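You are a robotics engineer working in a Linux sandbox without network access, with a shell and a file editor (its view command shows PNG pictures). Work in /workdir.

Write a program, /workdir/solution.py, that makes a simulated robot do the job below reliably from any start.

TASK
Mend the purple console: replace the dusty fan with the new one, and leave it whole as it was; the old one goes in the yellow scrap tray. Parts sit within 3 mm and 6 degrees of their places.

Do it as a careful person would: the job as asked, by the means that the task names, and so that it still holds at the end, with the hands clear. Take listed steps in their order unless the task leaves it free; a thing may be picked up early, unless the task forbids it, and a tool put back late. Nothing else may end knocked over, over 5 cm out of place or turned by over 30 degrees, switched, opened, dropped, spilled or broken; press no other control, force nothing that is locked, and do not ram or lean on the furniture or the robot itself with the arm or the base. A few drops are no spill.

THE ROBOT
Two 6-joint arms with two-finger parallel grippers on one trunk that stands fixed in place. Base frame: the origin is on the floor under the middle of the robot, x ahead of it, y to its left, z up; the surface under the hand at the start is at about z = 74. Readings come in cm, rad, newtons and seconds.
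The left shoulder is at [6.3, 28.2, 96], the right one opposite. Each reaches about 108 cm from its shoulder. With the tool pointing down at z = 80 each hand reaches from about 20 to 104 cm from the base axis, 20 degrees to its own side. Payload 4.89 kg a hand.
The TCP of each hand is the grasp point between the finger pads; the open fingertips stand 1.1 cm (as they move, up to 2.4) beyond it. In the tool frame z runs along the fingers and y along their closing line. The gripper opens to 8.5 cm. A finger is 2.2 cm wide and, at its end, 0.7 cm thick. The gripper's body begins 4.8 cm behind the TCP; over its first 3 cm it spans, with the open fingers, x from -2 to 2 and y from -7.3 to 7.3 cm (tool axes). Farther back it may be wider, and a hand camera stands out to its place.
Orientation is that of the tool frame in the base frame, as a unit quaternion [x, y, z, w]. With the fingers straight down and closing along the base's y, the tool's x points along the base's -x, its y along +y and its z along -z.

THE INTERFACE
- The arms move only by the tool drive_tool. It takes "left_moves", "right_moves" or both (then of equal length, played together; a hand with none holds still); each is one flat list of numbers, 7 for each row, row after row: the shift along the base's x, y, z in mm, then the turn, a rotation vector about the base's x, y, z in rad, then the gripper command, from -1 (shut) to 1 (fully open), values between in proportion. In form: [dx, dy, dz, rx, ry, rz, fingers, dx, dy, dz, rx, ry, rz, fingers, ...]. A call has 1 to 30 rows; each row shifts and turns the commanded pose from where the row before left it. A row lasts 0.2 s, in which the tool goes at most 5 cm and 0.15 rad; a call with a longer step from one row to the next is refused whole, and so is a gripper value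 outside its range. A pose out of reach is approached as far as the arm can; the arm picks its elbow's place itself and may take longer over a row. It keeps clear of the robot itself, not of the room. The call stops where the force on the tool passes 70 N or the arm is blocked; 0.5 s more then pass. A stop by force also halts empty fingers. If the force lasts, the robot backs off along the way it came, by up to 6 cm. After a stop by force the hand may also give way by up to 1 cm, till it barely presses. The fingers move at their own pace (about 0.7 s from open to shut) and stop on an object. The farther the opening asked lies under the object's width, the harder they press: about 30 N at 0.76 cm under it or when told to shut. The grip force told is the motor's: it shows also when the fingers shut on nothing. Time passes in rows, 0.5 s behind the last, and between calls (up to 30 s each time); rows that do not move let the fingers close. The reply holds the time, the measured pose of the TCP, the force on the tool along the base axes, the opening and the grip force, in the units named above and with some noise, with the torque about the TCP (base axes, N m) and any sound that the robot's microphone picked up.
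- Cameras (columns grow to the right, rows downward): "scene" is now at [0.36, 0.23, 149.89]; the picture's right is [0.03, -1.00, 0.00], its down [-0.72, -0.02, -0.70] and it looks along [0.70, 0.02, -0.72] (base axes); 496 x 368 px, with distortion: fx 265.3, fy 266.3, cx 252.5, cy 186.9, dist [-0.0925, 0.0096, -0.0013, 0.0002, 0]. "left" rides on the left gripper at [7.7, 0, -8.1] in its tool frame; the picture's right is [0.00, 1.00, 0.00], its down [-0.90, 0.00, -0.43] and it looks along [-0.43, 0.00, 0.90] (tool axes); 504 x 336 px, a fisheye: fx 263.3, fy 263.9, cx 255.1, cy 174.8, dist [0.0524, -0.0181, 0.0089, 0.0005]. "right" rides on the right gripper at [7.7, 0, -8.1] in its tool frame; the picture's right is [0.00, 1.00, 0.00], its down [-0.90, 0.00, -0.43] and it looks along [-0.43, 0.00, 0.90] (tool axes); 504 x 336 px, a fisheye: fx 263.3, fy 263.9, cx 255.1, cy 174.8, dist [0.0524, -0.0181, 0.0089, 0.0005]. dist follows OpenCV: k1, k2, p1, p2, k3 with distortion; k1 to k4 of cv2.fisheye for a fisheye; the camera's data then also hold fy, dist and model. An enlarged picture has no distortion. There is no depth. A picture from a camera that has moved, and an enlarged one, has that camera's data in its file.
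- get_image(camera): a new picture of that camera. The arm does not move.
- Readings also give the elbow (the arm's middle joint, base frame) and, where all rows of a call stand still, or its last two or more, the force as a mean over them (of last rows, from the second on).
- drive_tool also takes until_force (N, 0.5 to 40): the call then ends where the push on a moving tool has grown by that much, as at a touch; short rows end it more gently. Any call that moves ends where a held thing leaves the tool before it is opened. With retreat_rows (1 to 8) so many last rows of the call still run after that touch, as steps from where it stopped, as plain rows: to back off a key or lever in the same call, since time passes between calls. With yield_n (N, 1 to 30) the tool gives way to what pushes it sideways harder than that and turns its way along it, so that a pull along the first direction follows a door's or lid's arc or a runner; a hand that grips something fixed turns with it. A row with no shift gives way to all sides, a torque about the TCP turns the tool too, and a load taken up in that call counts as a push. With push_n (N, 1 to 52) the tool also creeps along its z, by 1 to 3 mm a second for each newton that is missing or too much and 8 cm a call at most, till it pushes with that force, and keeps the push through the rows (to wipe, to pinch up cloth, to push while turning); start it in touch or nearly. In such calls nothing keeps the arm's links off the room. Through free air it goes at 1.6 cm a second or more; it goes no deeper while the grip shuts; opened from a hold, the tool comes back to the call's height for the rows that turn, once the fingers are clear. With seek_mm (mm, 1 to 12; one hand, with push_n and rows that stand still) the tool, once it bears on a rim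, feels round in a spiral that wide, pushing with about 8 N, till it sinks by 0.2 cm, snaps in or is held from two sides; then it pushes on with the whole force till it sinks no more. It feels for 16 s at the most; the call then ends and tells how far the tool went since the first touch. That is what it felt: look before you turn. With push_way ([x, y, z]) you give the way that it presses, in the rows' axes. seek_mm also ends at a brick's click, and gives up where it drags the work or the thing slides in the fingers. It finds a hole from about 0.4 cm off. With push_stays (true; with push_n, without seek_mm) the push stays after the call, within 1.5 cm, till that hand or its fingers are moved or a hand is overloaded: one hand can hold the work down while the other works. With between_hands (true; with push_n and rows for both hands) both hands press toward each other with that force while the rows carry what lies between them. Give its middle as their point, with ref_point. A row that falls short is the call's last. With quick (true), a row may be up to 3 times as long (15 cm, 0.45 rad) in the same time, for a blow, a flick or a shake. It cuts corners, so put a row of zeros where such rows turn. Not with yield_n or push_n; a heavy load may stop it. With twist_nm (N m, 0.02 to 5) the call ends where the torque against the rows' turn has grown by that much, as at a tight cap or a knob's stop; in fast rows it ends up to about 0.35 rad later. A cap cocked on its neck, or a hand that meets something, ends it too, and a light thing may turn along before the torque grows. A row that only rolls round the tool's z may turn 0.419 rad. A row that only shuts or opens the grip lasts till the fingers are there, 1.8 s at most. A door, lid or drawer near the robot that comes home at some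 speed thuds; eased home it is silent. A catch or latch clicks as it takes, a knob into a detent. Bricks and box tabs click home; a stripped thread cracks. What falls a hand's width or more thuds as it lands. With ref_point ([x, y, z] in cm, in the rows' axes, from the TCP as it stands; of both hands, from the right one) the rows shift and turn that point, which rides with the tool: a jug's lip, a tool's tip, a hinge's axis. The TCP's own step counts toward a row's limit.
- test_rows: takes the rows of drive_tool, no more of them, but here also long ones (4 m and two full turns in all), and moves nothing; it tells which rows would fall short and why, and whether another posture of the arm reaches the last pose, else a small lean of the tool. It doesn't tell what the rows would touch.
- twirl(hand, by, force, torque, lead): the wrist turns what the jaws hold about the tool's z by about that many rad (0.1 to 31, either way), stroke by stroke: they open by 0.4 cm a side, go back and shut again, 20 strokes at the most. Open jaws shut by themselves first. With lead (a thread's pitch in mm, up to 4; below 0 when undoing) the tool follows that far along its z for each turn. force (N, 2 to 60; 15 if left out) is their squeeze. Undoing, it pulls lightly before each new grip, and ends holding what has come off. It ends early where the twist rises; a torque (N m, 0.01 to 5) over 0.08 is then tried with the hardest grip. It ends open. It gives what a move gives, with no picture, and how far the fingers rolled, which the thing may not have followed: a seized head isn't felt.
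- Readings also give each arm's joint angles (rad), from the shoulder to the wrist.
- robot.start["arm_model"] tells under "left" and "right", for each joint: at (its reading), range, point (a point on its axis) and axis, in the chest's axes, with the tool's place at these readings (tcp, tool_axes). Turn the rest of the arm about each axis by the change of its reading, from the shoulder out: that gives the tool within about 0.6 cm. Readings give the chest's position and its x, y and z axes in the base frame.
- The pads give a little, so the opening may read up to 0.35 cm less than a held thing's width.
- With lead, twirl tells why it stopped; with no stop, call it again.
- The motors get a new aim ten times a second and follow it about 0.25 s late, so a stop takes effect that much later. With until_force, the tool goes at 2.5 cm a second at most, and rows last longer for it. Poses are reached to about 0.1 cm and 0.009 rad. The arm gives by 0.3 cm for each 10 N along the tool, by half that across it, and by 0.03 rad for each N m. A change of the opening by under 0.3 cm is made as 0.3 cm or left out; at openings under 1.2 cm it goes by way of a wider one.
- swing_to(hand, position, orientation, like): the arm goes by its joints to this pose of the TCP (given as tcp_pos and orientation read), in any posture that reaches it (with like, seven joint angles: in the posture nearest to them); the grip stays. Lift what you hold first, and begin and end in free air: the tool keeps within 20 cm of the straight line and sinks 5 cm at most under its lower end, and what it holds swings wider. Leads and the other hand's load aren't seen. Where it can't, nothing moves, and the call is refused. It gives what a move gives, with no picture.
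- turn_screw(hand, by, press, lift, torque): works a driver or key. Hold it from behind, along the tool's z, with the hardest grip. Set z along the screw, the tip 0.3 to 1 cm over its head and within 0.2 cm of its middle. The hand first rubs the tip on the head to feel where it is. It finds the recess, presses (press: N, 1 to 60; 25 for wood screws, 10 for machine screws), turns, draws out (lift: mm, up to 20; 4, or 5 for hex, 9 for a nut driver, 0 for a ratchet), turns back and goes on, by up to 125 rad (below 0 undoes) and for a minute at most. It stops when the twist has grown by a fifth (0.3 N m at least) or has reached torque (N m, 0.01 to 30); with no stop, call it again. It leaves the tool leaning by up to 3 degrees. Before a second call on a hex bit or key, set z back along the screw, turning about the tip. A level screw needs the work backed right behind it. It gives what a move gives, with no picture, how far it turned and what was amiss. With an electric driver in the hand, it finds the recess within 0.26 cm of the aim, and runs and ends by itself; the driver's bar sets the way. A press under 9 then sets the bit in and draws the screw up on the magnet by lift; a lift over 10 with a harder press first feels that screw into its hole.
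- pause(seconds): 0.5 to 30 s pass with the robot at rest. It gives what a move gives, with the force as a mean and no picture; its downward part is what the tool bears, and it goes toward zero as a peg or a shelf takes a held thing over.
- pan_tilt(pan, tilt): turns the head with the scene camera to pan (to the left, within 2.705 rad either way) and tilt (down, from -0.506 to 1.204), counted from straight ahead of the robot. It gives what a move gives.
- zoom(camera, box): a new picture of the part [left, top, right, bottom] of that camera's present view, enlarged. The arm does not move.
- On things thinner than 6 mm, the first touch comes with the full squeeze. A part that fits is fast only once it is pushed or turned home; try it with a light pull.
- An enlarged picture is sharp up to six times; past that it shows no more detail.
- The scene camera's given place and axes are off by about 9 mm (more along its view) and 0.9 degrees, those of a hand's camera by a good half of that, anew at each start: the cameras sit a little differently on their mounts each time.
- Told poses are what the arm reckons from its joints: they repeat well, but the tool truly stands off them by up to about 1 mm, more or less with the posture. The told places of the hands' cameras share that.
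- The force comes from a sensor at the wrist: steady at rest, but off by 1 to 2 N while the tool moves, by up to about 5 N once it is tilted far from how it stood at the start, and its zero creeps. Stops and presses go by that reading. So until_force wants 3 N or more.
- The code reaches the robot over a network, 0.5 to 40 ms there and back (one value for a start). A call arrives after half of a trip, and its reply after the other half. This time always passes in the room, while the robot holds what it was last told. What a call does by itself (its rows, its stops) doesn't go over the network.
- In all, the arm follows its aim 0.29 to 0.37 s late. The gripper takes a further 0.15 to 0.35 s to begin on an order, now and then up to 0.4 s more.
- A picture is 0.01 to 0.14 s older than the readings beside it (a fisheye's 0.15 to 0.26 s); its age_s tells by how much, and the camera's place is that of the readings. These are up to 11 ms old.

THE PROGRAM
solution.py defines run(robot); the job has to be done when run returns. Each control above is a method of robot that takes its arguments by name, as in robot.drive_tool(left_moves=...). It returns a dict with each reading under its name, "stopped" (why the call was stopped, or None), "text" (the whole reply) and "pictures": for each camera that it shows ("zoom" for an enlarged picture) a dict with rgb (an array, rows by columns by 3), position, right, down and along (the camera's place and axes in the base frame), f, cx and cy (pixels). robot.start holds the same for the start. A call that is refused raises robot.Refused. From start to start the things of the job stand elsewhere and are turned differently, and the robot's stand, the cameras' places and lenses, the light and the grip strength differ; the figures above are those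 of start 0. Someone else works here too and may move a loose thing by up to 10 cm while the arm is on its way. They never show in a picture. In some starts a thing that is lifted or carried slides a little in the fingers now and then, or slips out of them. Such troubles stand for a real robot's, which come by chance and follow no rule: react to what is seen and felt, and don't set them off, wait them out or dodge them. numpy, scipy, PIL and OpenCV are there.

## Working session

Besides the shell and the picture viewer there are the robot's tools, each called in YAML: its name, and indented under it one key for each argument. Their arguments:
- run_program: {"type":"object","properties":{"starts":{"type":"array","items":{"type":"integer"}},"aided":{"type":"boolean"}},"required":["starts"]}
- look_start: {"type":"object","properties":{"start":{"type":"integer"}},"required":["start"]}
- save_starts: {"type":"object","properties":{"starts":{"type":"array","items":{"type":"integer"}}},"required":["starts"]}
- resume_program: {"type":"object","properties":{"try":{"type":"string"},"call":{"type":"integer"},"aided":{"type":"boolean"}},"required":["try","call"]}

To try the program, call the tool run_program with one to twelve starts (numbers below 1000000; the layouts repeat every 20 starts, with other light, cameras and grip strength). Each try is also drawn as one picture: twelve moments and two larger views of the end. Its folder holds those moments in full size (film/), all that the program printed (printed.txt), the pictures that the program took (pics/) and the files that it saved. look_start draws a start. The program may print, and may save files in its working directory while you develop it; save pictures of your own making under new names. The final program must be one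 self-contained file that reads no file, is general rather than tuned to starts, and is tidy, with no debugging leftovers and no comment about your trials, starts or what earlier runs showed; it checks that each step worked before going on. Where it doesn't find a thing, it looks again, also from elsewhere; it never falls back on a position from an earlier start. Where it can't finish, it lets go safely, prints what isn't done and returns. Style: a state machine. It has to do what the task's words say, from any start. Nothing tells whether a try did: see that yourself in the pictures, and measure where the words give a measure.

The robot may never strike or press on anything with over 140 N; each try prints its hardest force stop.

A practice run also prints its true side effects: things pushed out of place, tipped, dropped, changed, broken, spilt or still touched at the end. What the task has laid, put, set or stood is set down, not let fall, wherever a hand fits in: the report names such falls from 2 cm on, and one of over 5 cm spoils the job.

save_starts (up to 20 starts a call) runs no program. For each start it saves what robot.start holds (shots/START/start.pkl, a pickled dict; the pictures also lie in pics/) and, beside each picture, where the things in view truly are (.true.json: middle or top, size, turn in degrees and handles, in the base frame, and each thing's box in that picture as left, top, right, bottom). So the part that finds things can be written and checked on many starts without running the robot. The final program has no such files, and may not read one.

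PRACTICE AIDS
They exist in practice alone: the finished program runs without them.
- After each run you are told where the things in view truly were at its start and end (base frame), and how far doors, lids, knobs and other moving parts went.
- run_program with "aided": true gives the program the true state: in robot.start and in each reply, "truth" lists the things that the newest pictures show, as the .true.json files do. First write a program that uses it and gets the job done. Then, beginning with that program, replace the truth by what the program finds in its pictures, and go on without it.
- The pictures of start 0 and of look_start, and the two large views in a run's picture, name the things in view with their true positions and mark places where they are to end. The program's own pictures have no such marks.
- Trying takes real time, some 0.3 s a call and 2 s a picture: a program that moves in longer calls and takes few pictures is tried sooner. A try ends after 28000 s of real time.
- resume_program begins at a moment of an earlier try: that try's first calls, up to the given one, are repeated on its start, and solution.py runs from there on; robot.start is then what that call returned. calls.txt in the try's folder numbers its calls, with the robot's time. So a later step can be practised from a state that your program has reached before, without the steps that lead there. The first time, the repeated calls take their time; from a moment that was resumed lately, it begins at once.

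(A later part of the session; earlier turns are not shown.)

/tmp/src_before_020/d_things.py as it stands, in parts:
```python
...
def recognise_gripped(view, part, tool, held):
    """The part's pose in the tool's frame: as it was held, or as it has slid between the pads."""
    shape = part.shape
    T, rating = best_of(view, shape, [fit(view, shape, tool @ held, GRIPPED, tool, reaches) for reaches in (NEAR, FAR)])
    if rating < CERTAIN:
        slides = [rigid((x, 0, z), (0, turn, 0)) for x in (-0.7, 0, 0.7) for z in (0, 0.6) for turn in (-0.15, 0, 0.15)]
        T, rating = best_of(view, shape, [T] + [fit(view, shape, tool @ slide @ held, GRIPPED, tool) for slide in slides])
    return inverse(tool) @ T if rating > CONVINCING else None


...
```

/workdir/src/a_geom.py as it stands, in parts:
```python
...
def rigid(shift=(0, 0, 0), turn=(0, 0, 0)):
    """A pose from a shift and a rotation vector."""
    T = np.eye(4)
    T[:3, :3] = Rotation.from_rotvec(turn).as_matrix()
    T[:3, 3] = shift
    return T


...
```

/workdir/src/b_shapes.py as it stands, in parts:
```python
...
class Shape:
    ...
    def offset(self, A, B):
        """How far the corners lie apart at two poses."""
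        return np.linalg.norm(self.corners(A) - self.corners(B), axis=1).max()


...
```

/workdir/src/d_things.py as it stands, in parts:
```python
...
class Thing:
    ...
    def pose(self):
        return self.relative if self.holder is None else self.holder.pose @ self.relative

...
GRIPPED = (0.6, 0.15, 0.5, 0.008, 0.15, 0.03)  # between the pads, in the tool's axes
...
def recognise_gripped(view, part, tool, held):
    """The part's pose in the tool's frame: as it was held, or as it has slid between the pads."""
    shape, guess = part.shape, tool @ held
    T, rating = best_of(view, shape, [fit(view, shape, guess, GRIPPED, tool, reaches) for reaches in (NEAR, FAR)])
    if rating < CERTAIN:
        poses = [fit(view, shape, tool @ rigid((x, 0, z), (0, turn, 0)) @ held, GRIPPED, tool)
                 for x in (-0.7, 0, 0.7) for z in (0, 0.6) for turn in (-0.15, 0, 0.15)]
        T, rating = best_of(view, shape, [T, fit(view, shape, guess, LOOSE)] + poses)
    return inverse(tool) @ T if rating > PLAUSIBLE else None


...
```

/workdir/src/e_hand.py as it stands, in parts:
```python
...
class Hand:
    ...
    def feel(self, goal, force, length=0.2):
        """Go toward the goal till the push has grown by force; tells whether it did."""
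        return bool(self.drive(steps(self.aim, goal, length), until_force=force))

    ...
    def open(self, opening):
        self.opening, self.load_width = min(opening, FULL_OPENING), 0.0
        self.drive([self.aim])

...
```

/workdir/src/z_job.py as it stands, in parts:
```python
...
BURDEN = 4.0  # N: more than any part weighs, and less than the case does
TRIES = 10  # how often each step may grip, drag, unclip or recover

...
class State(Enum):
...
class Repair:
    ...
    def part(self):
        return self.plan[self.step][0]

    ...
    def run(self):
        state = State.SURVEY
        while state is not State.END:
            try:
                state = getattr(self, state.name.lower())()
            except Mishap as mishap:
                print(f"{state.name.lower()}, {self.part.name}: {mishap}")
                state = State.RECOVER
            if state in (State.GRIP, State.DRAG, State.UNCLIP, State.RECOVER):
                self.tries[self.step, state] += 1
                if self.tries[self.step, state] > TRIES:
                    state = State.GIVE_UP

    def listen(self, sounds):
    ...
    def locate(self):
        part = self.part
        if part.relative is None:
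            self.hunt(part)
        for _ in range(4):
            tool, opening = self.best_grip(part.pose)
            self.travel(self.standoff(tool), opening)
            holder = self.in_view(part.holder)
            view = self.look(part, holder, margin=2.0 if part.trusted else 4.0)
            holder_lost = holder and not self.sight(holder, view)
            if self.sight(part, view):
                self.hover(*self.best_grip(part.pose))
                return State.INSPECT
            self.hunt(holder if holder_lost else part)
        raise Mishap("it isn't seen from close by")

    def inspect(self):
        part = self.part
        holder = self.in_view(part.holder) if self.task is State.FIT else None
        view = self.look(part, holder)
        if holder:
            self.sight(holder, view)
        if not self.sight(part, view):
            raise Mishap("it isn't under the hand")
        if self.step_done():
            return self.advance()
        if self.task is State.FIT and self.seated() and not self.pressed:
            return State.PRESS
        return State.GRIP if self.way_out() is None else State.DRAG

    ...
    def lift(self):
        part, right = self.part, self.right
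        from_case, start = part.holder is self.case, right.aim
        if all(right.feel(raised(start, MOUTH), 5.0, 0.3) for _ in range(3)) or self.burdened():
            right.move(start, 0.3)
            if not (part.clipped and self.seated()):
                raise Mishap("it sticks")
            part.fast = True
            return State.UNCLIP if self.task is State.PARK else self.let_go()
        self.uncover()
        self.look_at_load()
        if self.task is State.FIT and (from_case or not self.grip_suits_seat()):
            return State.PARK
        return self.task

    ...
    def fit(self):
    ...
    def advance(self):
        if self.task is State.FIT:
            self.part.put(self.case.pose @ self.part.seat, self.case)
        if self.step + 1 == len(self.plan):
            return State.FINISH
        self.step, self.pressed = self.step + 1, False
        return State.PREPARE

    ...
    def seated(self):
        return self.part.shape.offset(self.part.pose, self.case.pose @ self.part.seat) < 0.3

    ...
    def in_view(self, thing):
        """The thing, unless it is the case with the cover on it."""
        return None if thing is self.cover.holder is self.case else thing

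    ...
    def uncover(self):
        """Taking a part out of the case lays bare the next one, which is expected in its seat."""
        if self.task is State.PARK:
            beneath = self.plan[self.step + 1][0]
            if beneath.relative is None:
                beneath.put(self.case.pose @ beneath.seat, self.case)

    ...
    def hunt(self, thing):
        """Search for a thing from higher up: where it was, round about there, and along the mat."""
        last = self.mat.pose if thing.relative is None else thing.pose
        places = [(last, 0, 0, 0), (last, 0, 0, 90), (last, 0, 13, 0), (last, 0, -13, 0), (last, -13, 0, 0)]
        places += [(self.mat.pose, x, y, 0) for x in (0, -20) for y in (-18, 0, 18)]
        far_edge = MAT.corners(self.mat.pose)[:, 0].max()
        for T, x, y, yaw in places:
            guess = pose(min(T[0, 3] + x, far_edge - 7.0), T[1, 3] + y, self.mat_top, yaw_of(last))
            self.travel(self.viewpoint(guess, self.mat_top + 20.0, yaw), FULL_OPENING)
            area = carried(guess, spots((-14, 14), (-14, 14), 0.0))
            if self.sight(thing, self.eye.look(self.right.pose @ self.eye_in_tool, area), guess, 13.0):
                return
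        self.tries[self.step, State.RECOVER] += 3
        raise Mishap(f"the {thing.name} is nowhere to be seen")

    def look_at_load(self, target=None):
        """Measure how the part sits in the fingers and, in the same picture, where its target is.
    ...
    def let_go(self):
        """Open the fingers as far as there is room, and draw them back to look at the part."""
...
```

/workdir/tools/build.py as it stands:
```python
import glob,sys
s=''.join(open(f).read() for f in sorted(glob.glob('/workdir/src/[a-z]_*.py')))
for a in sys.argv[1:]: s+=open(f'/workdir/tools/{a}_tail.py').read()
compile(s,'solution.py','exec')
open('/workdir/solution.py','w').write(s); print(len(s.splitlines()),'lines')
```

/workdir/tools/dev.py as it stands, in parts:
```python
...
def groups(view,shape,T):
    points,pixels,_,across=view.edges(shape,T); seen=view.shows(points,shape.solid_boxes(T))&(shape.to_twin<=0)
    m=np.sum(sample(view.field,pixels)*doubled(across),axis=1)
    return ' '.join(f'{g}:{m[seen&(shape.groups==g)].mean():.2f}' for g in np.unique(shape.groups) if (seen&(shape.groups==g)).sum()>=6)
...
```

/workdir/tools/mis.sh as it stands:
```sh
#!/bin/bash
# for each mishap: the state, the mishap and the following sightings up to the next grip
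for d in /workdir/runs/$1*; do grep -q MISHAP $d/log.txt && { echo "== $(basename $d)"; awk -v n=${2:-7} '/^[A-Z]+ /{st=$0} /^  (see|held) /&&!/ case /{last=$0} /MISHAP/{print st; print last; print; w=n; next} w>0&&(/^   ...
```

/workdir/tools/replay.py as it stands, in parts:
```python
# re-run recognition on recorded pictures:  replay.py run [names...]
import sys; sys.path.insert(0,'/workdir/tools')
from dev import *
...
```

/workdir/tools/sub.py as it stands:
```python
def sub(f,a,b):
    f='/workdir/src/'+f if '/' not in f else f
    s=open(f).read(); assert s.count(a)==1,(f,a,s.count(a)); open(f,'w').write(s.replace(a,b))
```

View /workdir/view/m.png

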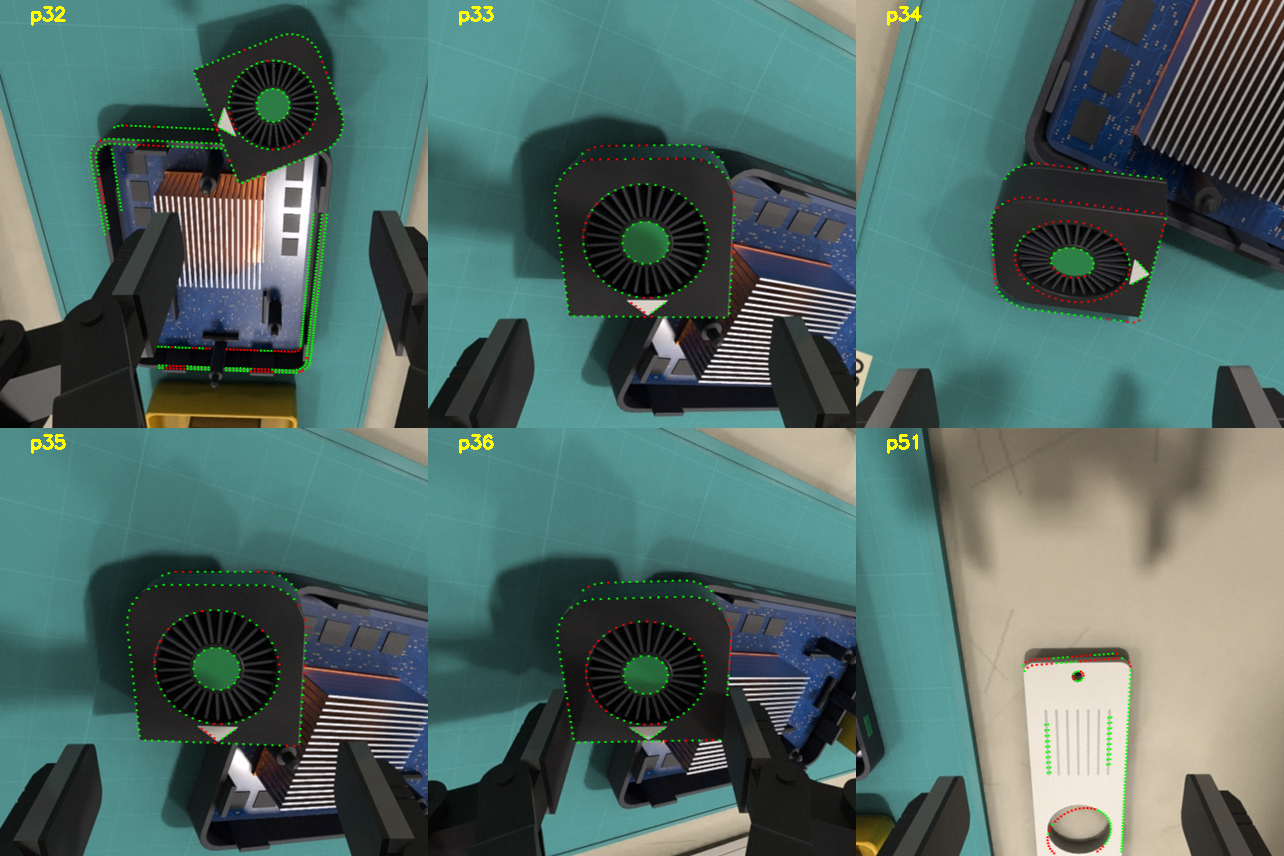

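run_program:
  starts: [66,67,68,69,70,71,72,73,74,75,76,77]
  aided: true

```text
start 66: the program ran to its end; ended at 323 s after 250 calls; force stops 0; side effects: none; picture: runs/026_start66/film.png
truly, at the start (base frame, cm): new fan middle [62.8, -16.0, 75.6], turned 91.0 degrees; console cover middle [69.5, 3.0, 78.5], turned -90.0 degrees; scrap top [69.5, 21.2, 75.1], turned -90.0 degrees; yellow scrap tray middle [69.5, 21.2, 76.0], turned -90.0 degrees; console case middle [69.5, 3.0, 76.6], turned -90.0 degrees; console leaflet middle [93.8, 0.2, 87.3], turned -89.0 degrees; work tray middle [69.5, 3.0, 74.3], turned -90.0 degrees
truly, at the end (base frame, cm): new fan middle [69.7, 6.7, 76.2], turned -90.0 degrees; console cover middle [69.7, 3.1, 78.5], turned -90.0 degrees; dusty fan middle [69.6, 21.3, 76.0], turned -90.0 degrees; scrap top [69.5, 21.2, 75.1], turned -90.0 degrees; console case middle [69.7, 3.1, 76.6], turned -90.0 degrees; work tray middle [69.5, 3.0, 74.3], turned -90.0 degrees; console leaflet middle [93.8, 0.2, 87.3], turned -89.0 degrees; yellow scrap tray middle [69.5, 21.2, 76.0], turned -90.0 degrees
The new fan is in, the console is closed, and the dusty fan lies in the scrap tray.
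t 322.6 calls 250 pics 57

start 67: the program ran to its end; ended at 334 s after 262 calls; force stops 0; side effects: none; picture: runs/026_start67/film.png
truly, at the start (base frame, cm): new fan middle [73.5, -19.0, 75.6], turned 160.0 degrees; console cover middle [79.5, -2.0, 78.5], turned -90.0 degrees; scrap top [79.5, 16.2, 75.1], turned -90.0 degrees; yellow scrap tray middle [79.5, 16.2, 76.0], turned -90.0 degrees
truly, at the end (base frame, cm): new fan middle [79.7, 1.4, 76.2], turned -90.0 degrees; console cover middle [79.7, -2.2, 78.5], turned -90.0 degrees; dusty fan middle [79.5, 16.2, 76.0], turned -91.0 degrees; scrap top [79.5, 16.2, 75.1], turned -90.0 degrees; console case middle [79.7, -2.2, 76.6], turned -90.0 degrees; work tray middle [79.5, -2.0, 74.3], turned -90.0 degrees; console leaflet middle [103.7, 0.2, 87.3], turned -92.0 degrees; yellow scrap tray middle [79.5, 16.2, 76.0], turned -90.0 degrees
fit, new fan: it is not between the fingers
The new fan is in, the console is closed, and the dusty fan lies in the scrap tray.
t 334.5 calls 262 pics 60

start 68: the program ran to its end; ended at 358 s after 261 calls; force stops 0; side effects: none; picture: runs/026_start68/film.png
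truly, at the start (base frame, cm): new fan middle [60.2, -31.8, 75.6], turned -11.0 degrees; console cover middle [64.5, -12.0, 78.5], turned -90.0 degrees; scrap top [64.5, 6.2, 75.1], turned -90.0 degrees; yellow scrap tray middle [64.5, 6.2, 76.0], turned -90.0 degrees; console case middle [64.5, -12.0, 76.6], turned -90.0 degrees; work tray middle [64.5, -12.0, 74.3], turned -90.0 degrees; console leaflet middle [90.9, -16.6, 87.3], turned -89.0 degrees
truly, at the end (base frame, cm): new fan middle [64.7, -8.1, 76.2], turned -89.0 degrees; console cover middle [64.7, -11.8, 78.5], turned -89.0 degrees; dusty fan middle [64.6, 6.3, 76.0], turned -90.0 degrees; scrap top [64.5, 6.2, 75.1], turned -90.0 degrees; console case middle [64.7, -11.8, 76.6], turned -89.0 degrees; work tray middle [64.5, -12.0, 74.3], turned -90.0 degrees; yellow scrap tray middle [64.5, 6.2, 76.0], turned -90.0 degrees; console leaflet middle [90.9, -16.6, 87.3], turned -89.0 degrees
The new fan is in, the console is closed, and the dusty fan lies in the scrap tray.
t 357.6 calls 261 pics 61

start 69: the program ran to its end; ended at 374 s after 278 calls; force stops 0; side effects: none; picture: runs/026_start69/film.png
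truly, at the start (base frame, cm): new fan middle [65.3, -20.6, 75.6], turned -99.0 degrees; console cover middle [69.5, -2.0, 78.5], turned -90.0 degrees; scrap top [69.5, 16.2, 75.1], turned -90.0 degrees; yellow scrap tray middle [69.5, 16.2, 76.0], turned -90.0 degrees; console case middle [69.5, -2.0, 76.6], turned -90.0 degrees
truly, at the end (base frame, cm): new fan middle [69.7, 1.4, 76.2], turned -90.0 degrees; console cover middle [69.6, -2.2, 78.5], turned -90.0 degrees; dusty fan middle [69.5, 16.3, 76.0], turned -90.0 degrees; scrap top [69.5, 16.2, 75.1], turned -90.0 degrees; console case middle [69.6, -2.2, 76.6], turned -90.0 degrees; work tray middle [69.5, -2.0, 74.3], turned -90.0 degrees; yellow scrap tray middle [69.5, 16.2, 76.0], turned -90.0 degrees; console leaflet middle [96.1, -1.1, 87.3], turned -89.0 degrees
inspect, fan bracket: it isn't under the hand
fit, cover: it is not between the fingers
The new fan is in, the console is closed, and the dusty fan lies in the scrap tray.
t 374.2 calls 278 pics 65

start 70: the program ran to its end; ended at 313 s after 245 calls; force stops 0; side effects: none; picture: runs/026_start70/film.png
truly, at the start (base frame, cm): new fan middle [72.7, -25.6, 75.6], turned -17.0 degrees; console cover middle [79.5, -7.0, 78.5], turned -90.0 degrees; scrap top [79.5, 11.2, 75.1], turned -90.0 degrees; yellow scrap tray middle [79.5, 11.2, 76.0], turned -90.0 degrees; console case middle [79.5, -7.0, 76.6], turned -90.0 degrees; work tray middle [79.5, -7.0, 74.3], turned -90.0 degrees
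truly, at the end (base frame, cm): new fan middle [79.6, -3.4, 76.2], turned -90.0 degrees; console cover middle [79.5, -6.9, 78.5], turned -90.0 degrees; dusty fan middle [79.6, 11.3, 76.0], turned -90.0 degrees; scrap top [79.5, 11.2, 75.1], turned -90.0 degrees; console case middle [79.5, -6.9, 76.6], turned -90.0 degrees; work tray middle [79.5, -7.0, 74.3], turned -90.0 degrees; yellow scrap tray middle [79.5, 11.2, 76.0], turned -90.0 degrees; console leaflet middle [104.4, -11.6, 87.3], turned -88.0 degrees
The new fan is in, the console is closed, and the dusty fan lies in the scrap tray.
t 313.0 calls 245 pics 57

start 71: the program ran to its end; ended at 337 s after 257 calls; force stops 0; side effects: none; picture: runs/026_start71/film.png
truly, at the start (base frame, cm): new fan middle [60.6, -31.4, 75.6], turned 72.0 degrees; console cover middle [69.5, -12.0, 78.5], turned -90.0 degrees; scrap top [69.5, 6.2, 75.1], turned -90.0 degrees; yellow scrap tray middle [69.5, 6.2, 76.0], turned -90.0 degrees; console case middle [69.5, -12.0, 76.6], turned -90.0 degrees; work tray middle [69.5, -12.0, 74.3], turned -90.0 degrees
truly, at the end (base frame, cm): new fan middle [69.4, -8.8, 76.2], turned -90.0 degrees; console cover middle [69.4, -12.4, 78.5], turned -90.0 degrees; dusty fan middle [69.6, 6.2, 76.0], turned -90.0 degrees; scrap top [69.5, 6.2, 75.1], turned -90.0 degrees; console case middle [69.4, -12.4, 76.6], turned -90.0 degrees; work tray middle [69.5, -12.0, 74.3], turned -90.0 degrees; yellow scrap tray middle [69.5, 6.2, 76.0], turned -90.0 degrees; console leaflet middle [96.1, -6.6, 87.3], turned -88.0 degrees
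The new fan is in, the console is closed, and the dusty fan lies in the scrap tray.
t 337.1 calls 257 pics 59

start 72: the program ran to its end; ended at 303 s after 242 calls; force stops 0; side effects: none; picture: runs/026_start72/film.png
truly, at the start (base frame, cm): new fan middle [65.0, -13.8, 75.6], turned -109.0 degrees; console cover middle [69.5, 3.0, 78.5], turned -90.0 degrees; scrap top [69.5, 21.2, 75.1], turned -90.0 degrees; yellow scrap tray middle [69.5, 21.2, 76.0], turned -90.0 degrees; console case middle [69.5, 3.0, 76.6], turned -90.0 degrees; work tray middle [69.5, 3.0, 74.3], turned -90.0 degrees; console leaflet middle [95.7, 2.9, 87.3], turned -87.0 degrees
truly, at the end (base frame, cm): new fan middle [69.7, 6.6, 76.2], turned -90.0 degrees; console cover middle [69.6, 3.0, 78.5], turned -90.0 degrees; dusty fan middle [69.5, 21.3, 76.0], turned -90.0 degrees; scrap top [69.5, 21.2, 75.1], turned -90.0 degrees; console case middle [69.6, 3.0, 76.6], turned -90.0 degrees; work tray middle [69.5, 3.0, 74.3], turned -90.0 degrees; yellow scrap tray middle [69.5, 21.2, 76.0], turned -90.0 degrees; console leaflet middle [95.7, 2.9, 87.3], turned -87.0 degrees
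The new fan is in, the console is closed, and the dusty fan lies in the scrap tray.
t 302.9 calls 242 pics 57

start 73: the program ran to its end; ended at 343 s after 251 calls; force stops 0; side effects: none; picture: runs/026_start73/film.png
truly, at the start (base frame, cm): new fan middle [61.4, -22.5, 75.6], turned -168.0 degrees; console cover middle [69.5, -7.0, 78.5], turned -90.0 degrees; scrap top [69.5, 11.2, 75.1], turned -90.0 degrees; yellow scrap tray middle [69.5, 11.2, 76.0], turned -90.0 degrees; console case middle [69.5, -7.0, 76.6], turned -90.0 degrees; work tray middle [69.5, -7.0, 74.3], turned -90.0 degrees
truly, at the end (base frame, cm): new fan middle [69.7, -3.5, 76.2], turned -90.0 degrees; console cover middle [69.6, -7.2, 78.5], turned -90.0 degrees; dusty fan middle [69.5, 11.3, 76.0], turned -90.0 degrees; scrap top [69.5, 11.2, 75.1], turned -90.0 degrees; console case middle [69.6, -7.2, 76.6], turned -90.0 degrees; work tray middle [69.5, -7.0, 74.3], turned -90.0 degrees; yellow scrap tray middle [69.5, 11.2, 76.0], turned -90.0 degrees; console leaflet middle [96.8, -10.7, 87.3], turned -90.0 degrees
The new fan is in, the console is closed, and the dusty fan lies in the scrap tray.
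t 343.1 calls 251 pics 58

start 74: the program ran to its end; ended at 354 s after 265 calls; force stops 0; side effects: none; picture: runs/026_start74/film.png
truly, at the start (base frame, cm): new fan middle [63.6, -18.7, 75.6], turned -101.0 degrees; console cover middle [69.5, -2.0, 78.5], turned -90.0 degrees; scrap top [69.5, 16.2, 75.1], turned -90.0 degrees; yellow scrap tray middle [69.5, 16.2, 76.0], turned -90.0 degrees; console case middle [69.5, -2.0, 76.6], turned -90.0 degrees; work tray middle [69.5, -2.0, 74.3], turned -90.0 degrees
truly, at the end (base frame, cm): new fan middle [69.7, 1.6, 76.2], turned -90.0 degrees; console cover middle [69.7, -2.0, 78.5], turned -90.0 degrees; dusty fan middle [69.5, 16.4, 76.0], turned -90.0 degrees; scrap top [69.5, 16.2, 75.1], turned -90.0 degrees; console case middle [69.7, -2.0, 76.6], turned -90.0 degrees; work tray middle [69.5, -2.0, 74.3], turned -90.0 degrees; yellow scrap tray middle [69.5, 16.2, 76.0], turned -90.0 degrees; console leaflet middle [96.1, 0.9, 87.3], turned -87.0 degrees
park, cover: it is not between the fingers
fit, cover: it is not between the fingers
The new fan is in, the console is closed, and the dusty fan lies in the scrap tray.
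t 353.7 calls 265 pics 61

start 75: the program ran to its end; ended at 380 s after 288 calls; force stops 0; side effects: none; picture: runs/026_start75/film.png
truly, at the start (base frame, cm): new fan middle [71.0, -28.7, 75.6], turned 178.0 degrees; console cover middle [74.5, -12.0, 78.5], turned -90.0 degrees; scrap top [74.5, 6.2, 75.1], turned -90.0 degrees; yellow scrap tray middle [74.5, 6.2, 76.0], turned -90.0 degrees; console case middle [74.5, -12.0, 76.6], turned -90.0 degrees; work tray middle [74.5, -12.0, 74.3], turned -90.0 degrees
truly, at the end (base frame, cm): new fan middle [74.6, -8.4, 76.2], turned -90.0 degrees; console cover middle [74.6, -12.0, 78.5], turned -90.0 degrees; dusty fan middle [74.5, 6.2, 76.0], turned -90.0 degrees; scrap top [74.5, 6.2, 75.1], turned -90.0 degrees; console case middle [74.6, -12.0, 76.6], turned -90.0 degrees; work tray middle [74.5, -12.0, 74.3], turned -90.0 degrees; yellow scrap tray middle [74.5, 6.2, 76.0], turned -90.0 degrees; console leaflet middle [100.3, -5.1, 87.3], turned -84.0 degrees
fit, cover: something is in its way
The new fan is in, the console is closed, and the dusty fan lies in the scrap tray.
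t 380.0 calls 288 pics 65

start 76: the program ran to its end; ended at 373 s after 259 calls; force stops 0; side effects: none; picture: runs/026_start76/film.png
truly, at the start (base frame, cm): new fan middle [65.1, -20.3, 75.6], turned 26.0 degrees; console cover middle [69.5, -2.0, 78.5], turned -90.0 degrees; scrap top [69.5, 16.2, 75.1], turned -90.0 degrees; yellow scrap tray middle [69.5, 16.2, 76.0], turned -90.0 degrees; console case middle [69.5, -2.0, 76.6], turned -90.0 degrees; work tray middle [69.5, -2.0, 74.3], turned -90.0 degrees; console leaflet middle [94.4, 0.8, 87.3], turned -87.0 degrees
truly, at the end (base frame, cm): new fan middle [69.6, 1.6, 76.2], turned -90.0 degrees; console cover middle [69.7, -2.0, 78.5], turned -90.0 degrees; dusty fan middle [69.5, 16.3, 76.0], turned -90.0 degrees; scrap top [69.5, 16.2, 75.1], turned -90.0 degrees; console case middle [69.7, -2.0, 76.6], turned -90.0 degrees; work tray middle [69.5, -2.0, 74.3], turned -90.0 degrees; yellow scrap tray middle [69.5, 16.2, 76.0], turned -90.0 degrees; console leaflet middle [94.4, 0.8, 87.3], turned -87.0 degrees
inspect, air duct: it isn't under the hand
The new fan is in, the console is closed, and the dusty fan lies in the scrap tray.
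t 373.1 calls 259 pics 61

start 77: the program ran to its end; ended at 331 s after 246 calls; force stops 0; side effects: none; picture: runs/026_start77/film.png
truly, at the start (base frame, cm): new fan middle [61.7, -14.2, 75.6], turned 126.0 degrees; console cover middle [69.5, 3.0, 78.5], turned -90.0 degrees; scrap top [69.5, 21.2, 75.1], turned -90.0 degrees; yellow scrap tray middle [69.5, 21.2, 76.0], turned -90.0 degrees; console case middle [69.5, 3.0, 76.6], turned -90.0 degrees; work tray middle [69.5, 3.0, 74.3], turned -90.0 degrees
truly, at the end (base frame, cm): new fan middle [69.4, 6.2, 76.2], turned -90.0 degrees; console cover middle [69.4, 2.7, 78.5], turned -89.0 degrees; dusty fan middle [69.6, 21.3, 76.0], turned -90.0 degrees; scrap top [69.5, 21.2, 75.1], turned -90.0 degrees; console case middle [69.4, 2.7, 76.6], turned -90.0 degrees; work tray middle [69.5, 3.0, 74.3], turned -90.0 degrees; yellow scrap tray middle [69.5, 21.2, 76.0], turned -90.0 degrees; console leaflet middle [94.6, 10.2, 87.3], turned -91.0 degrees
The new fan is in, the console is closed, and the dusty fan lies in the scrap tray.
t 331.1 calls 246 pics 59
```

```bash
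cd /workdir; tools/mis.sh 026 3 | grep -v "^GRIP" | cut -c1-125; awk '/^FIT cover/{p=1} /^RECOVER/{if(p) exit} p' runs/026_start75/log.txt | sed -E 's# [0-9.]+(/[-0-9.]+)+##' | cut -c1-165; grep "see .* case" runs/026_start75/log.txt | sed -n '14,16p' | cut -c1-150
```

```text
== 026_start67
FIT new fan step 4 #141 t=182.9
  held p31 new fan (73.47 -19.03 75.64 y-109.9 t-0.0,-0.0) slid (0.00 -0.03 -0.02 y0.2 t-0.0,-0.0) a=0.84 TRUE 73.5 -19.0 75.
!! MISHAP it is not between the fingers
  see p32 new fan (73.15 -11.87 75.93 y-29.8 t25.7,-0.2) a=0.86 2.1s TRUE 73.0 -12.1 74.7 y-30 t26
  see p33 new fan (73.12 -11.91 75.90 y-29.8 t25.8,-0.1) a=0.90 0.2s TRUE 73.0 -12.1 74.7 y-30 t26
== 026_start69
INSPECT fan bracket step 5 #159 t=211.8
  see p37 fan bracket None  4.3s TRUE 43.4 -2.4 74.0 y-4 t0
!! MISHAP it isn't under the hand
  see p38 fan bracket None  4.6s TRUE 43.4 -2.4 74.0 y-4 t0
  see p39 fan bracket (43.41 -2.48 73.98 y-3.6 t-0.1,-0.7) a=0.84 1.3s TRUE 43.4 -2.4 74.0 y-4 t0
  see p40 fan bracket (43.39 -2.45 74.04 y-3.5 t-0.1,0.5) a=0.93 0.1s TRUE 43.4 -2.4 74.0 y-4 t0
FIT cover step 7 #241 t=324.7
  held p57 cover (48.64 -21.08 75.02 y0.3 t0.1,-0.1) slid (0.02 -0.04 0.04 y0.1 t0.0,-0.0) a=0.95 TRUE 48.6 -21.0 75.0 y0 t0
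!! MISHAP it is not between the fingers
  see p58 cover (48.70 -17.97 73.99 y0.9 t0.2,-0.0) a=0.96 2.4s TRUE 48.7 -17.9 74.0 y1 t0
  see p59 cover (48.69 -17.96 74.01 y0.8 t0.2,-0.0) a=0.96 0.1s TRUE 48.7 -17.9 74.0 y1 t0
== 026_start74
PARK cover step 0 #46 t=65.7
  held p10 cover (69.40 -1.89 77.97 y0.1 t0.2,-0.1) slid (-0.09 -0.01 -0.02 y0.0 t0.1,0.1) a=0.95 TRUE 69.5 -2.0 77.9 y0 t0
!! MISHAP it is not between the fingers
  see p11 cover (48.27 -4.85 74.03 y-0.2 t-0.3,-0.0) a=0.97 2.2s TRUE 48.3 -5.0 74.0 y0 t0
  see p12 cover (48.25 -4.85 73.98 y-0.2 t0.1,-0.1) a=0.97 0.1s TRUE 48.3 -5.0 74.0 y0 t0
  see p13 air duct (69.54 -1.93 77.93 y0.0 t0.0,0.1) a=0.89 0.1s TRUE 69.6 -2.0 77.9 y0 t0
FIT cover step 7 #228 t=305.7
  held p53 cover (48.17 -4.85 75.01 y-0.1 t0.2,-0.1) slid (-0.16 0.04 0.01 y0.1 t0.1,0.1) a=0.96 TRUE 48.2 -5.0 75.0 y0 t0
!! MISHAP it is not between the fingers
  see p54 cover (48.51 -3.86 74.01 y0.5 t0.1,-0.1) a=0.96 2.5s TRUE 48.5 -4.0 74.0 y0 t0
  see p55 cover (48.49 -3.85 74.03 y0.5 t0.2,-0.1) a=0.97 0.1s TRUE 48.5 -4.0 74.0 y0 t0
== 026_start75
FIT cover step 7 #231 t=301.6
  held p53 cover (74.43 -11.45 80.06 y-0.2 t1.8,0.3) slid (-0.07 0.54 0.10 y0.0 t1.9,0.4) a=0.54 TRUE 74.6 -9.0 79.9 y0 t0
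!! MISHAP something is in its way
  held p54 cover None  TRUE 74.7 -9.4 79.1 y0 t2
  held p55 cover None  TRUE 53.6 -28.6 74.4 y0 t3
  see p56 air duct (74.56 -12.02 77.96 y-0.1 t0.1,-0.2) a=0.91 0.1s TRUE 74.6 -12.0 77.9 y0 t0
== 026_start76
INSPECT air duct step 6 #194 t=264.4
  see p44 air duct None  11.1s TRUE 47.7 4.2 74.0 y0 t0
!! MISHAP it isn't under the hand
  see p45 air duct None  10.7s TRUE 47.7 4.2 74.0 y0 t0
  see p46 air duct (47.72 4.23 74.01 y0.3 t0.1,0.1) a=0.91 3.3s TRUE 47.7 4.2 74.0 y0 t0
  see p47 air duct (47.72 4.24 73.98 y0.2 t-0.1,0.1) a=0.93 0.2s TRUE 47.7 4.2 74.0 y0 t0
FIT cover step 7 #231 t=301.6
   #232 303.1 r1  (53.78 -25.62 80.46 y89.9 t0.1,0.1) F [-0.4, -0.1, -1.1] g 4.19  
   #233 307.3 r18  (74.51 -12.00 85.23 y89.8 t0.2,0.1) F [-0.5, -1.1, -1.5] g 4.19  
   #234 308.4 r2  (74.54 -12.00 85.20 y89.8 t0.1,0.1) F [0.1, -1.3, -1.5] g 4.19  
  held p53 cover (74.43 -11.45 80.06 y-0.2 t1.8,0.3) slid (-0.07 0.54 0.10 y0.0 t1.9,0.4) a=0.54 TRUE 74.6 -9.0 79.9 y0 t0
   #236 310.7 r7 {'until_force': 5.0} (74.61 -12.19 83.85 y89.9 t-0.1,1.2) F [0.0, -0.9, -1.5] g 4.19 TOUCH 
!! MISHAP something is in its way
  see p48 case (74.48 -11.97 74.67 y-0.1 t0.0,0.1) a=0.84 0.88/0.98/0.77/0.98/0.84/0.94 0.1s TRUE 74.6 -12.0 74.7 y0 t0
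  see p49 case (74.52 -11.95 74.67 y-0.1 t0.0,0.1) a=0.83 0.87/0.98/0.77/0.92/0.86/0.94 0.2s TRUE 74.6 -12.0 74.7 y0 t0
  see p56 case (74.55 -11.94 74.71 y-0.1 t0.1,0.0) a=0.82 0.92/0.98/0.76/0.83/0.84/0.95 0.1s TRUE 74.6 -12.0 74.7 y0 t0
```

```bash
cd /workdir && awk '/^INSPECT cover step 7/{p=1} /^PREPARE air duct/{if(p) exit} p' runs/026_start75/log.txt | sed -E 's# [0-9.]+(/[-0-9.]+)+##' | cut -c1-150 | grep -v -E "^   #(23[2-6])"; grep -E "see p(5[7-9]|6[0-4]) cover" runs/026_start75/log.txt | sed -E 's# [0-9.]+(/[-0-9.]+)+##' | head -3; python3 - <<'EOF'
import re,glob,numpy as np
# how far did parts truly lie from where the in-hand fit put them, and how far did they slide
for f in sorted(glob.glob('/workdir/runs/02[0-6]*/log.txt')):
    if '021_start14' in f: continue
    for l in open(f):
        m=re.match(r'  held p(\d+) (.*?) \((\S+) (\S+) (\S+) .*slid \((\S+) (\S+) (\S+) y(\S+) t(\S+),(\S+)\) a=(\S+) .*TRUE (\S+) (\S+) (\S+)',l)
        if m:
            v=[float(x) for x in m.groups()[2:]]
            err=np.hypot(v[0]-v[10],v[1]-v[11]); sl=np.linalg.norm(v[3:6]); rot=np.linalg.norm(v[6:9])
            if err>0.65 or sl>0.4 or rot>4: print(f.split('/')[-2],m[1],m[2],'slid',v[3:9],'a',v[9],'err %.1f'%err)
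        elif re.match(r'  held .* None',l): print(f.split('/')[-2],l.strip())
EOF
```

```text
INSPECT cover step 7 #219 t=285.7
  see p51 cover (53.82 -25.64 73.96 y-0.0 t-0.2,-0.0) a=0.96 2.3s TRUE 54.0 -22.7 74.0 y0 t0
GRIP cover step 7 #220 t=285.7
   #221 289.2 r2  (53.57 -30.96 85.65 y90.5 t0.2,-0.0) F [-0.5, -0.5, -0.1] g 5.57  
   #222 290.6 r4  (53.83 -25.64 85.70 y90.5 t0.2,-0.0) F [-0.4, -1.4, -0.7] g 5.57  
   #223 291.9 r3  (53.83 -25.65 85.70 y90.0 t0.2,0.0) F [-0.3, -0.1, -0.5] g 5.57  
   #224 293.1 r3  (53.80 -25.61 82.21 y90.0 t0.2,0.0) F [-0.8, -0.2, 0.1] g 5.57  
   #225 295.2 r7 {'until_force': 6.0} (53.87 -25.65 79.22 y90.0 t0.2,0.0) F [-0.1, -0.9, 0.0] g 5.57  
   #226 297.2 r1  (53.88 -25.64 79.24 y89.9 t0.2,0.0) F [1.0, -1.1, 1.8] g 4.19  
LIFT cover step 7 #226 t=297.2
   #227 297.9 r4 {'until_force': 5.0} (53.87 -25.64 79.25 y89.9 t-0.0,-0.0) F [0.7, 0.2, -0.6] g 4.19 TOUCH 
   #228 299.3 r4 {'until_force': 5.0} (53.79 -25.63 80.20 y89.9 t0.1,0.1) F [-1.5, -0.5, -0.9] g 4.19  
   #229 300.6 r3  (53.79 -25.63 80.18 y89.9 t0.1,0.1) F [-1.3, -0.4, -1.0] g 4.19  
   #230 301.6 r2  (53.79 -25.63 80.19 y89.9 t0.1,0.1) F [-0.9, -0.9, -0.6] g 4.19  
  held p52 cover None  TRUE 53.8 -22.7 74.9 y0 t0
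FIT cover step 7 #231 t=301.6
  held p53 cover (74.43 -11.45 80.06 y-0.2 t1.8,0.3) slid (-0.07 0.54 0.10 y0.0 t1.9,0.4) a=0.54 TRUE 74.6 -9.0 79.9 y0 t0
!! MISHAP something is in its way
RECOVER cover step 7 #236 t=310.7
   #238 313.2 r4 {'until_force': 8.0} (74.62 -12.20 84.86 y89.8 t-0.2,1.3) F [-1.0, -0.4, -1.5] g 4.19  
   #239 314.2 r2  (74.63 -12.20 84.85 y89.8 t-0.2,1.3) F [-0.9, -0.2, -1.9] g 4.19  
  held p54 cover None  TRUE 74.7 -9.4 79.1 y0 t2
PARK cover step 7 #240 t=314.2
   #241 315.6 r1  (74.61 -12.21 85.25 y89.8 t-0.2,1.3) F [-0.1, -1.1, -1.3] g 4.19  
   #242 320.4 r21  (53.63 -31.35 80.38 y89.8 t0.2,2.3) F [-1.0, -0.2, -1.7] g 4.19  
   #243 321.5 r2  (53.63 -31.34 80.35 y89.8 t0.2,2.3) F [-0.8, -0.2, -1.8] g 4.19  
  held p55 cover None  TRUE 53.6 -28.6 74.4 y0 t3
   #245 323.0 r2 {'until_force': 5.0} (53.63 -31.36 79.89 y89.8 t0.1,2.2) F [0.5, -0.7, -1.1] g 4.19  
   #246 324.1 r14 {'until_force': 4.0} (53.65 -31.34 79.84 y89.8 t0.2,2.1) F [-0.8, -0.3, -0.3] g 4.19 TOUCH 
   #247 325.3 r1  (53.65 -31.34 79.85 y89.8 t0.2,2.1) F [-0.8, -0.5, -0.2] g 5.31  
   #248 326.9 r5  (53.59 -31.21 82.86 y89.8 t0.2,2.1) F [-0.6, -0.2, 0.1] g 5.31  
  see p58 cover (53.55 -28.30 73.98 y-0.5 t-0.2,0.1) a=0.97 2.6s TRUE 53.6 -28.3 74.0 y-1 t0
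  see p59 cover (53.57 -28.29 73.98 y-0.5 t0.2,0.0) a=0.96 0.1s TRUE 53.6 -28.3 74.0 y-1 t0
  see p64 cover (74.51 -11.98 76.48 y-0.4 t0.1,0.1) a=0.96 0.2s TRUE 74.6 -12.0 76.5 y0 t0
021_start5 10 cover slid [0.05, -0.03, -0.59, -0.2, 0.2, -0.1] a 0.83 err 0.1
021_start5 54 cover slid [-0.03, 0.04, -0.6, 0.1, 0.3, 0.2] a 0.82 err 0.2
021_start8 10 cover slid [-0.01, -0.02, -0.62, -0.2, 0.0, 0.0] a 0.9 err 0.2
023_start43 11 cover slid [0.01, -0.01, -0.45, -0.0, 0.1, -0.1] a 0.89 err 0.1
024_start42 27 dusty fan slid [0.0, -0.09, -0.23, -0.0, -5.1, -0.0] a 0.95 err 0.1
025_start58 11 cover slid [0.03, -0.03, -0.6, 0.3, -0.0, -0.1] a 0.96 err 0.1
025_start59 49 air duct slid [-0.03, 0.04, -0.27, 0.1, 4.9, 0.3] a 0.91 err 0.2
026_start69 61 cover slid [-0.05, -0.02, -0.44, 0.1, 0.0, 0.1] a 0.94 err 0.1
026_start75 held p52 cover None  TRUE 53.8 -22.7 74.9 y0 t0
026_start75 53 cover slid [-0.07, 0.54, 0.1, 0.0, 1.9, 0.4] a 0.54 err 2.5
026_start75 held p54 cover None  TRUE 74.7 -9.4 79.1 y0 t2
026_start75 held p55 cover None  TRUE 53.6 -28.6 74.4 y0 t3
```

```bash
cd /workdir && cat > /tmp/x.py <<'EOF'
import sys,re; sys.path.insert(0,'/workdir/tools')
from sub import sub
sub('src/d_things.py','''        poses = [fit(view, shape, tool @ rigid((x, 0, z), (0, turn, 0)) @ held, GRIPPED, tool)
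                 for x in (-0.7, 0, 0.7) for z in (0, 0.6) for turn in (-0.15, 0, 0.15)]
''','''        slides = [rigid((x, 0, z), (0, turn, 0)) for x in (-0.7, 0, 0.7) for z in (0, 0.6) for turn in (-0.15, 0, 0.15)]
        slides += [pose(x) for x in np.arange(-shape.radius, shape.radius, 0.6)]
        poses = [fit(view, shape, tool @ slide @ held, GRIPPED, tool) for slide in slides]
''')
sub('src/z_job.py','''        part = self.part
        holder = self.in_view(part.holder) if self.task is State.FIT else None
''','''        part, expected = self.part, self.part.pose
        holder = self.in_view(part.holder) if self.task is State.FIT else None
''')
sub('src/z_job.py','''            return self.advance()
        if self.task is State.FIT and self.seated()''','''            return self.advance()
        if part.shape.offset(part.pose, expected) > 1.0:
            return State.LOCATE
        if self.task is State.FIT and self.seated()''')
sub('src/z_job.py','''            if state in (State.GRIP, State.DRAG, State.UNCLIP, State.RECOVER):
                self.tries[self.step, state] += 1
                if self.tries[self.step, state] > TRIES:
                    state = State.GIVE_UP
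''','''            self.tries[self.step, state] += 1
            if self.tries[self.step, state] > TRIES:
                state = State.GIVE_UP
''')
sub('src/z_job.py','TRIES = 10  # how often each step may grip, drag, unclip or recover','TRIES = 16  # how often each step of the plan may come to the same state')
sub('src/z_job.py','self.tries[self.step, State.RECOVER] += 3','self.tries[self.step, State.RECOVER] += TRIES // 3')
sub('src/z_job.py','''        self.uncover()
        self.look_at_load()
''','''        self.uncover()
        if not self.look_at_load() and self.tries[self.step, State.LIFT] % 2:
            right.feel(start, 4.0, 0.3)  # it sits oddly in the fingers: take it anew
            return self.let_go()
''')
EOF
python3 /tmp/x.py; awk 'length>120' src/*.py; python3 tools/replay.py 026_start75 p52 p53 p54 p55 | cut -c1-200
```

```text
p52 held cover (53.74 -22.66 74.94 y-0.6 t0.1,-0.1) a=0.85 0:0.95 1:0.98 4:0.28 5:0.94 17px/cm 1.1s TRUE 53.8 -22.7 74.9 y0 t0
p53 held cover (74.45 -9.02 80.00 y-0.5 t0.1,0.3) a=0.85 0:0.93 1:0.98 4:0.29 5:0.92 17px/cm 1.5s TRUE 74.6 -9.0 79.9 y0 t0
p54 held cover (74.57 -9.44 79.51 y-0.4 t-2.2,-0.3) a=0.84 0:0.91 1:0.98 4:0.34 5:0.91 18px/cm 1.4s TRUE 74.7 -9.4 79.1 y0 t2
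p55 held cover (53.56 -28.66 74.94 y-0.4 t-3.2,-0.1) a=0.85 0:0.94 1:0.98 4:0.24 5:0.94 18px/cm 1.2s TRUE 53.6 -28.6 74.4 y0 t3
```

```bash
cd /workdir && python3 tools/build.py debug
```

```text
1575 lines
```

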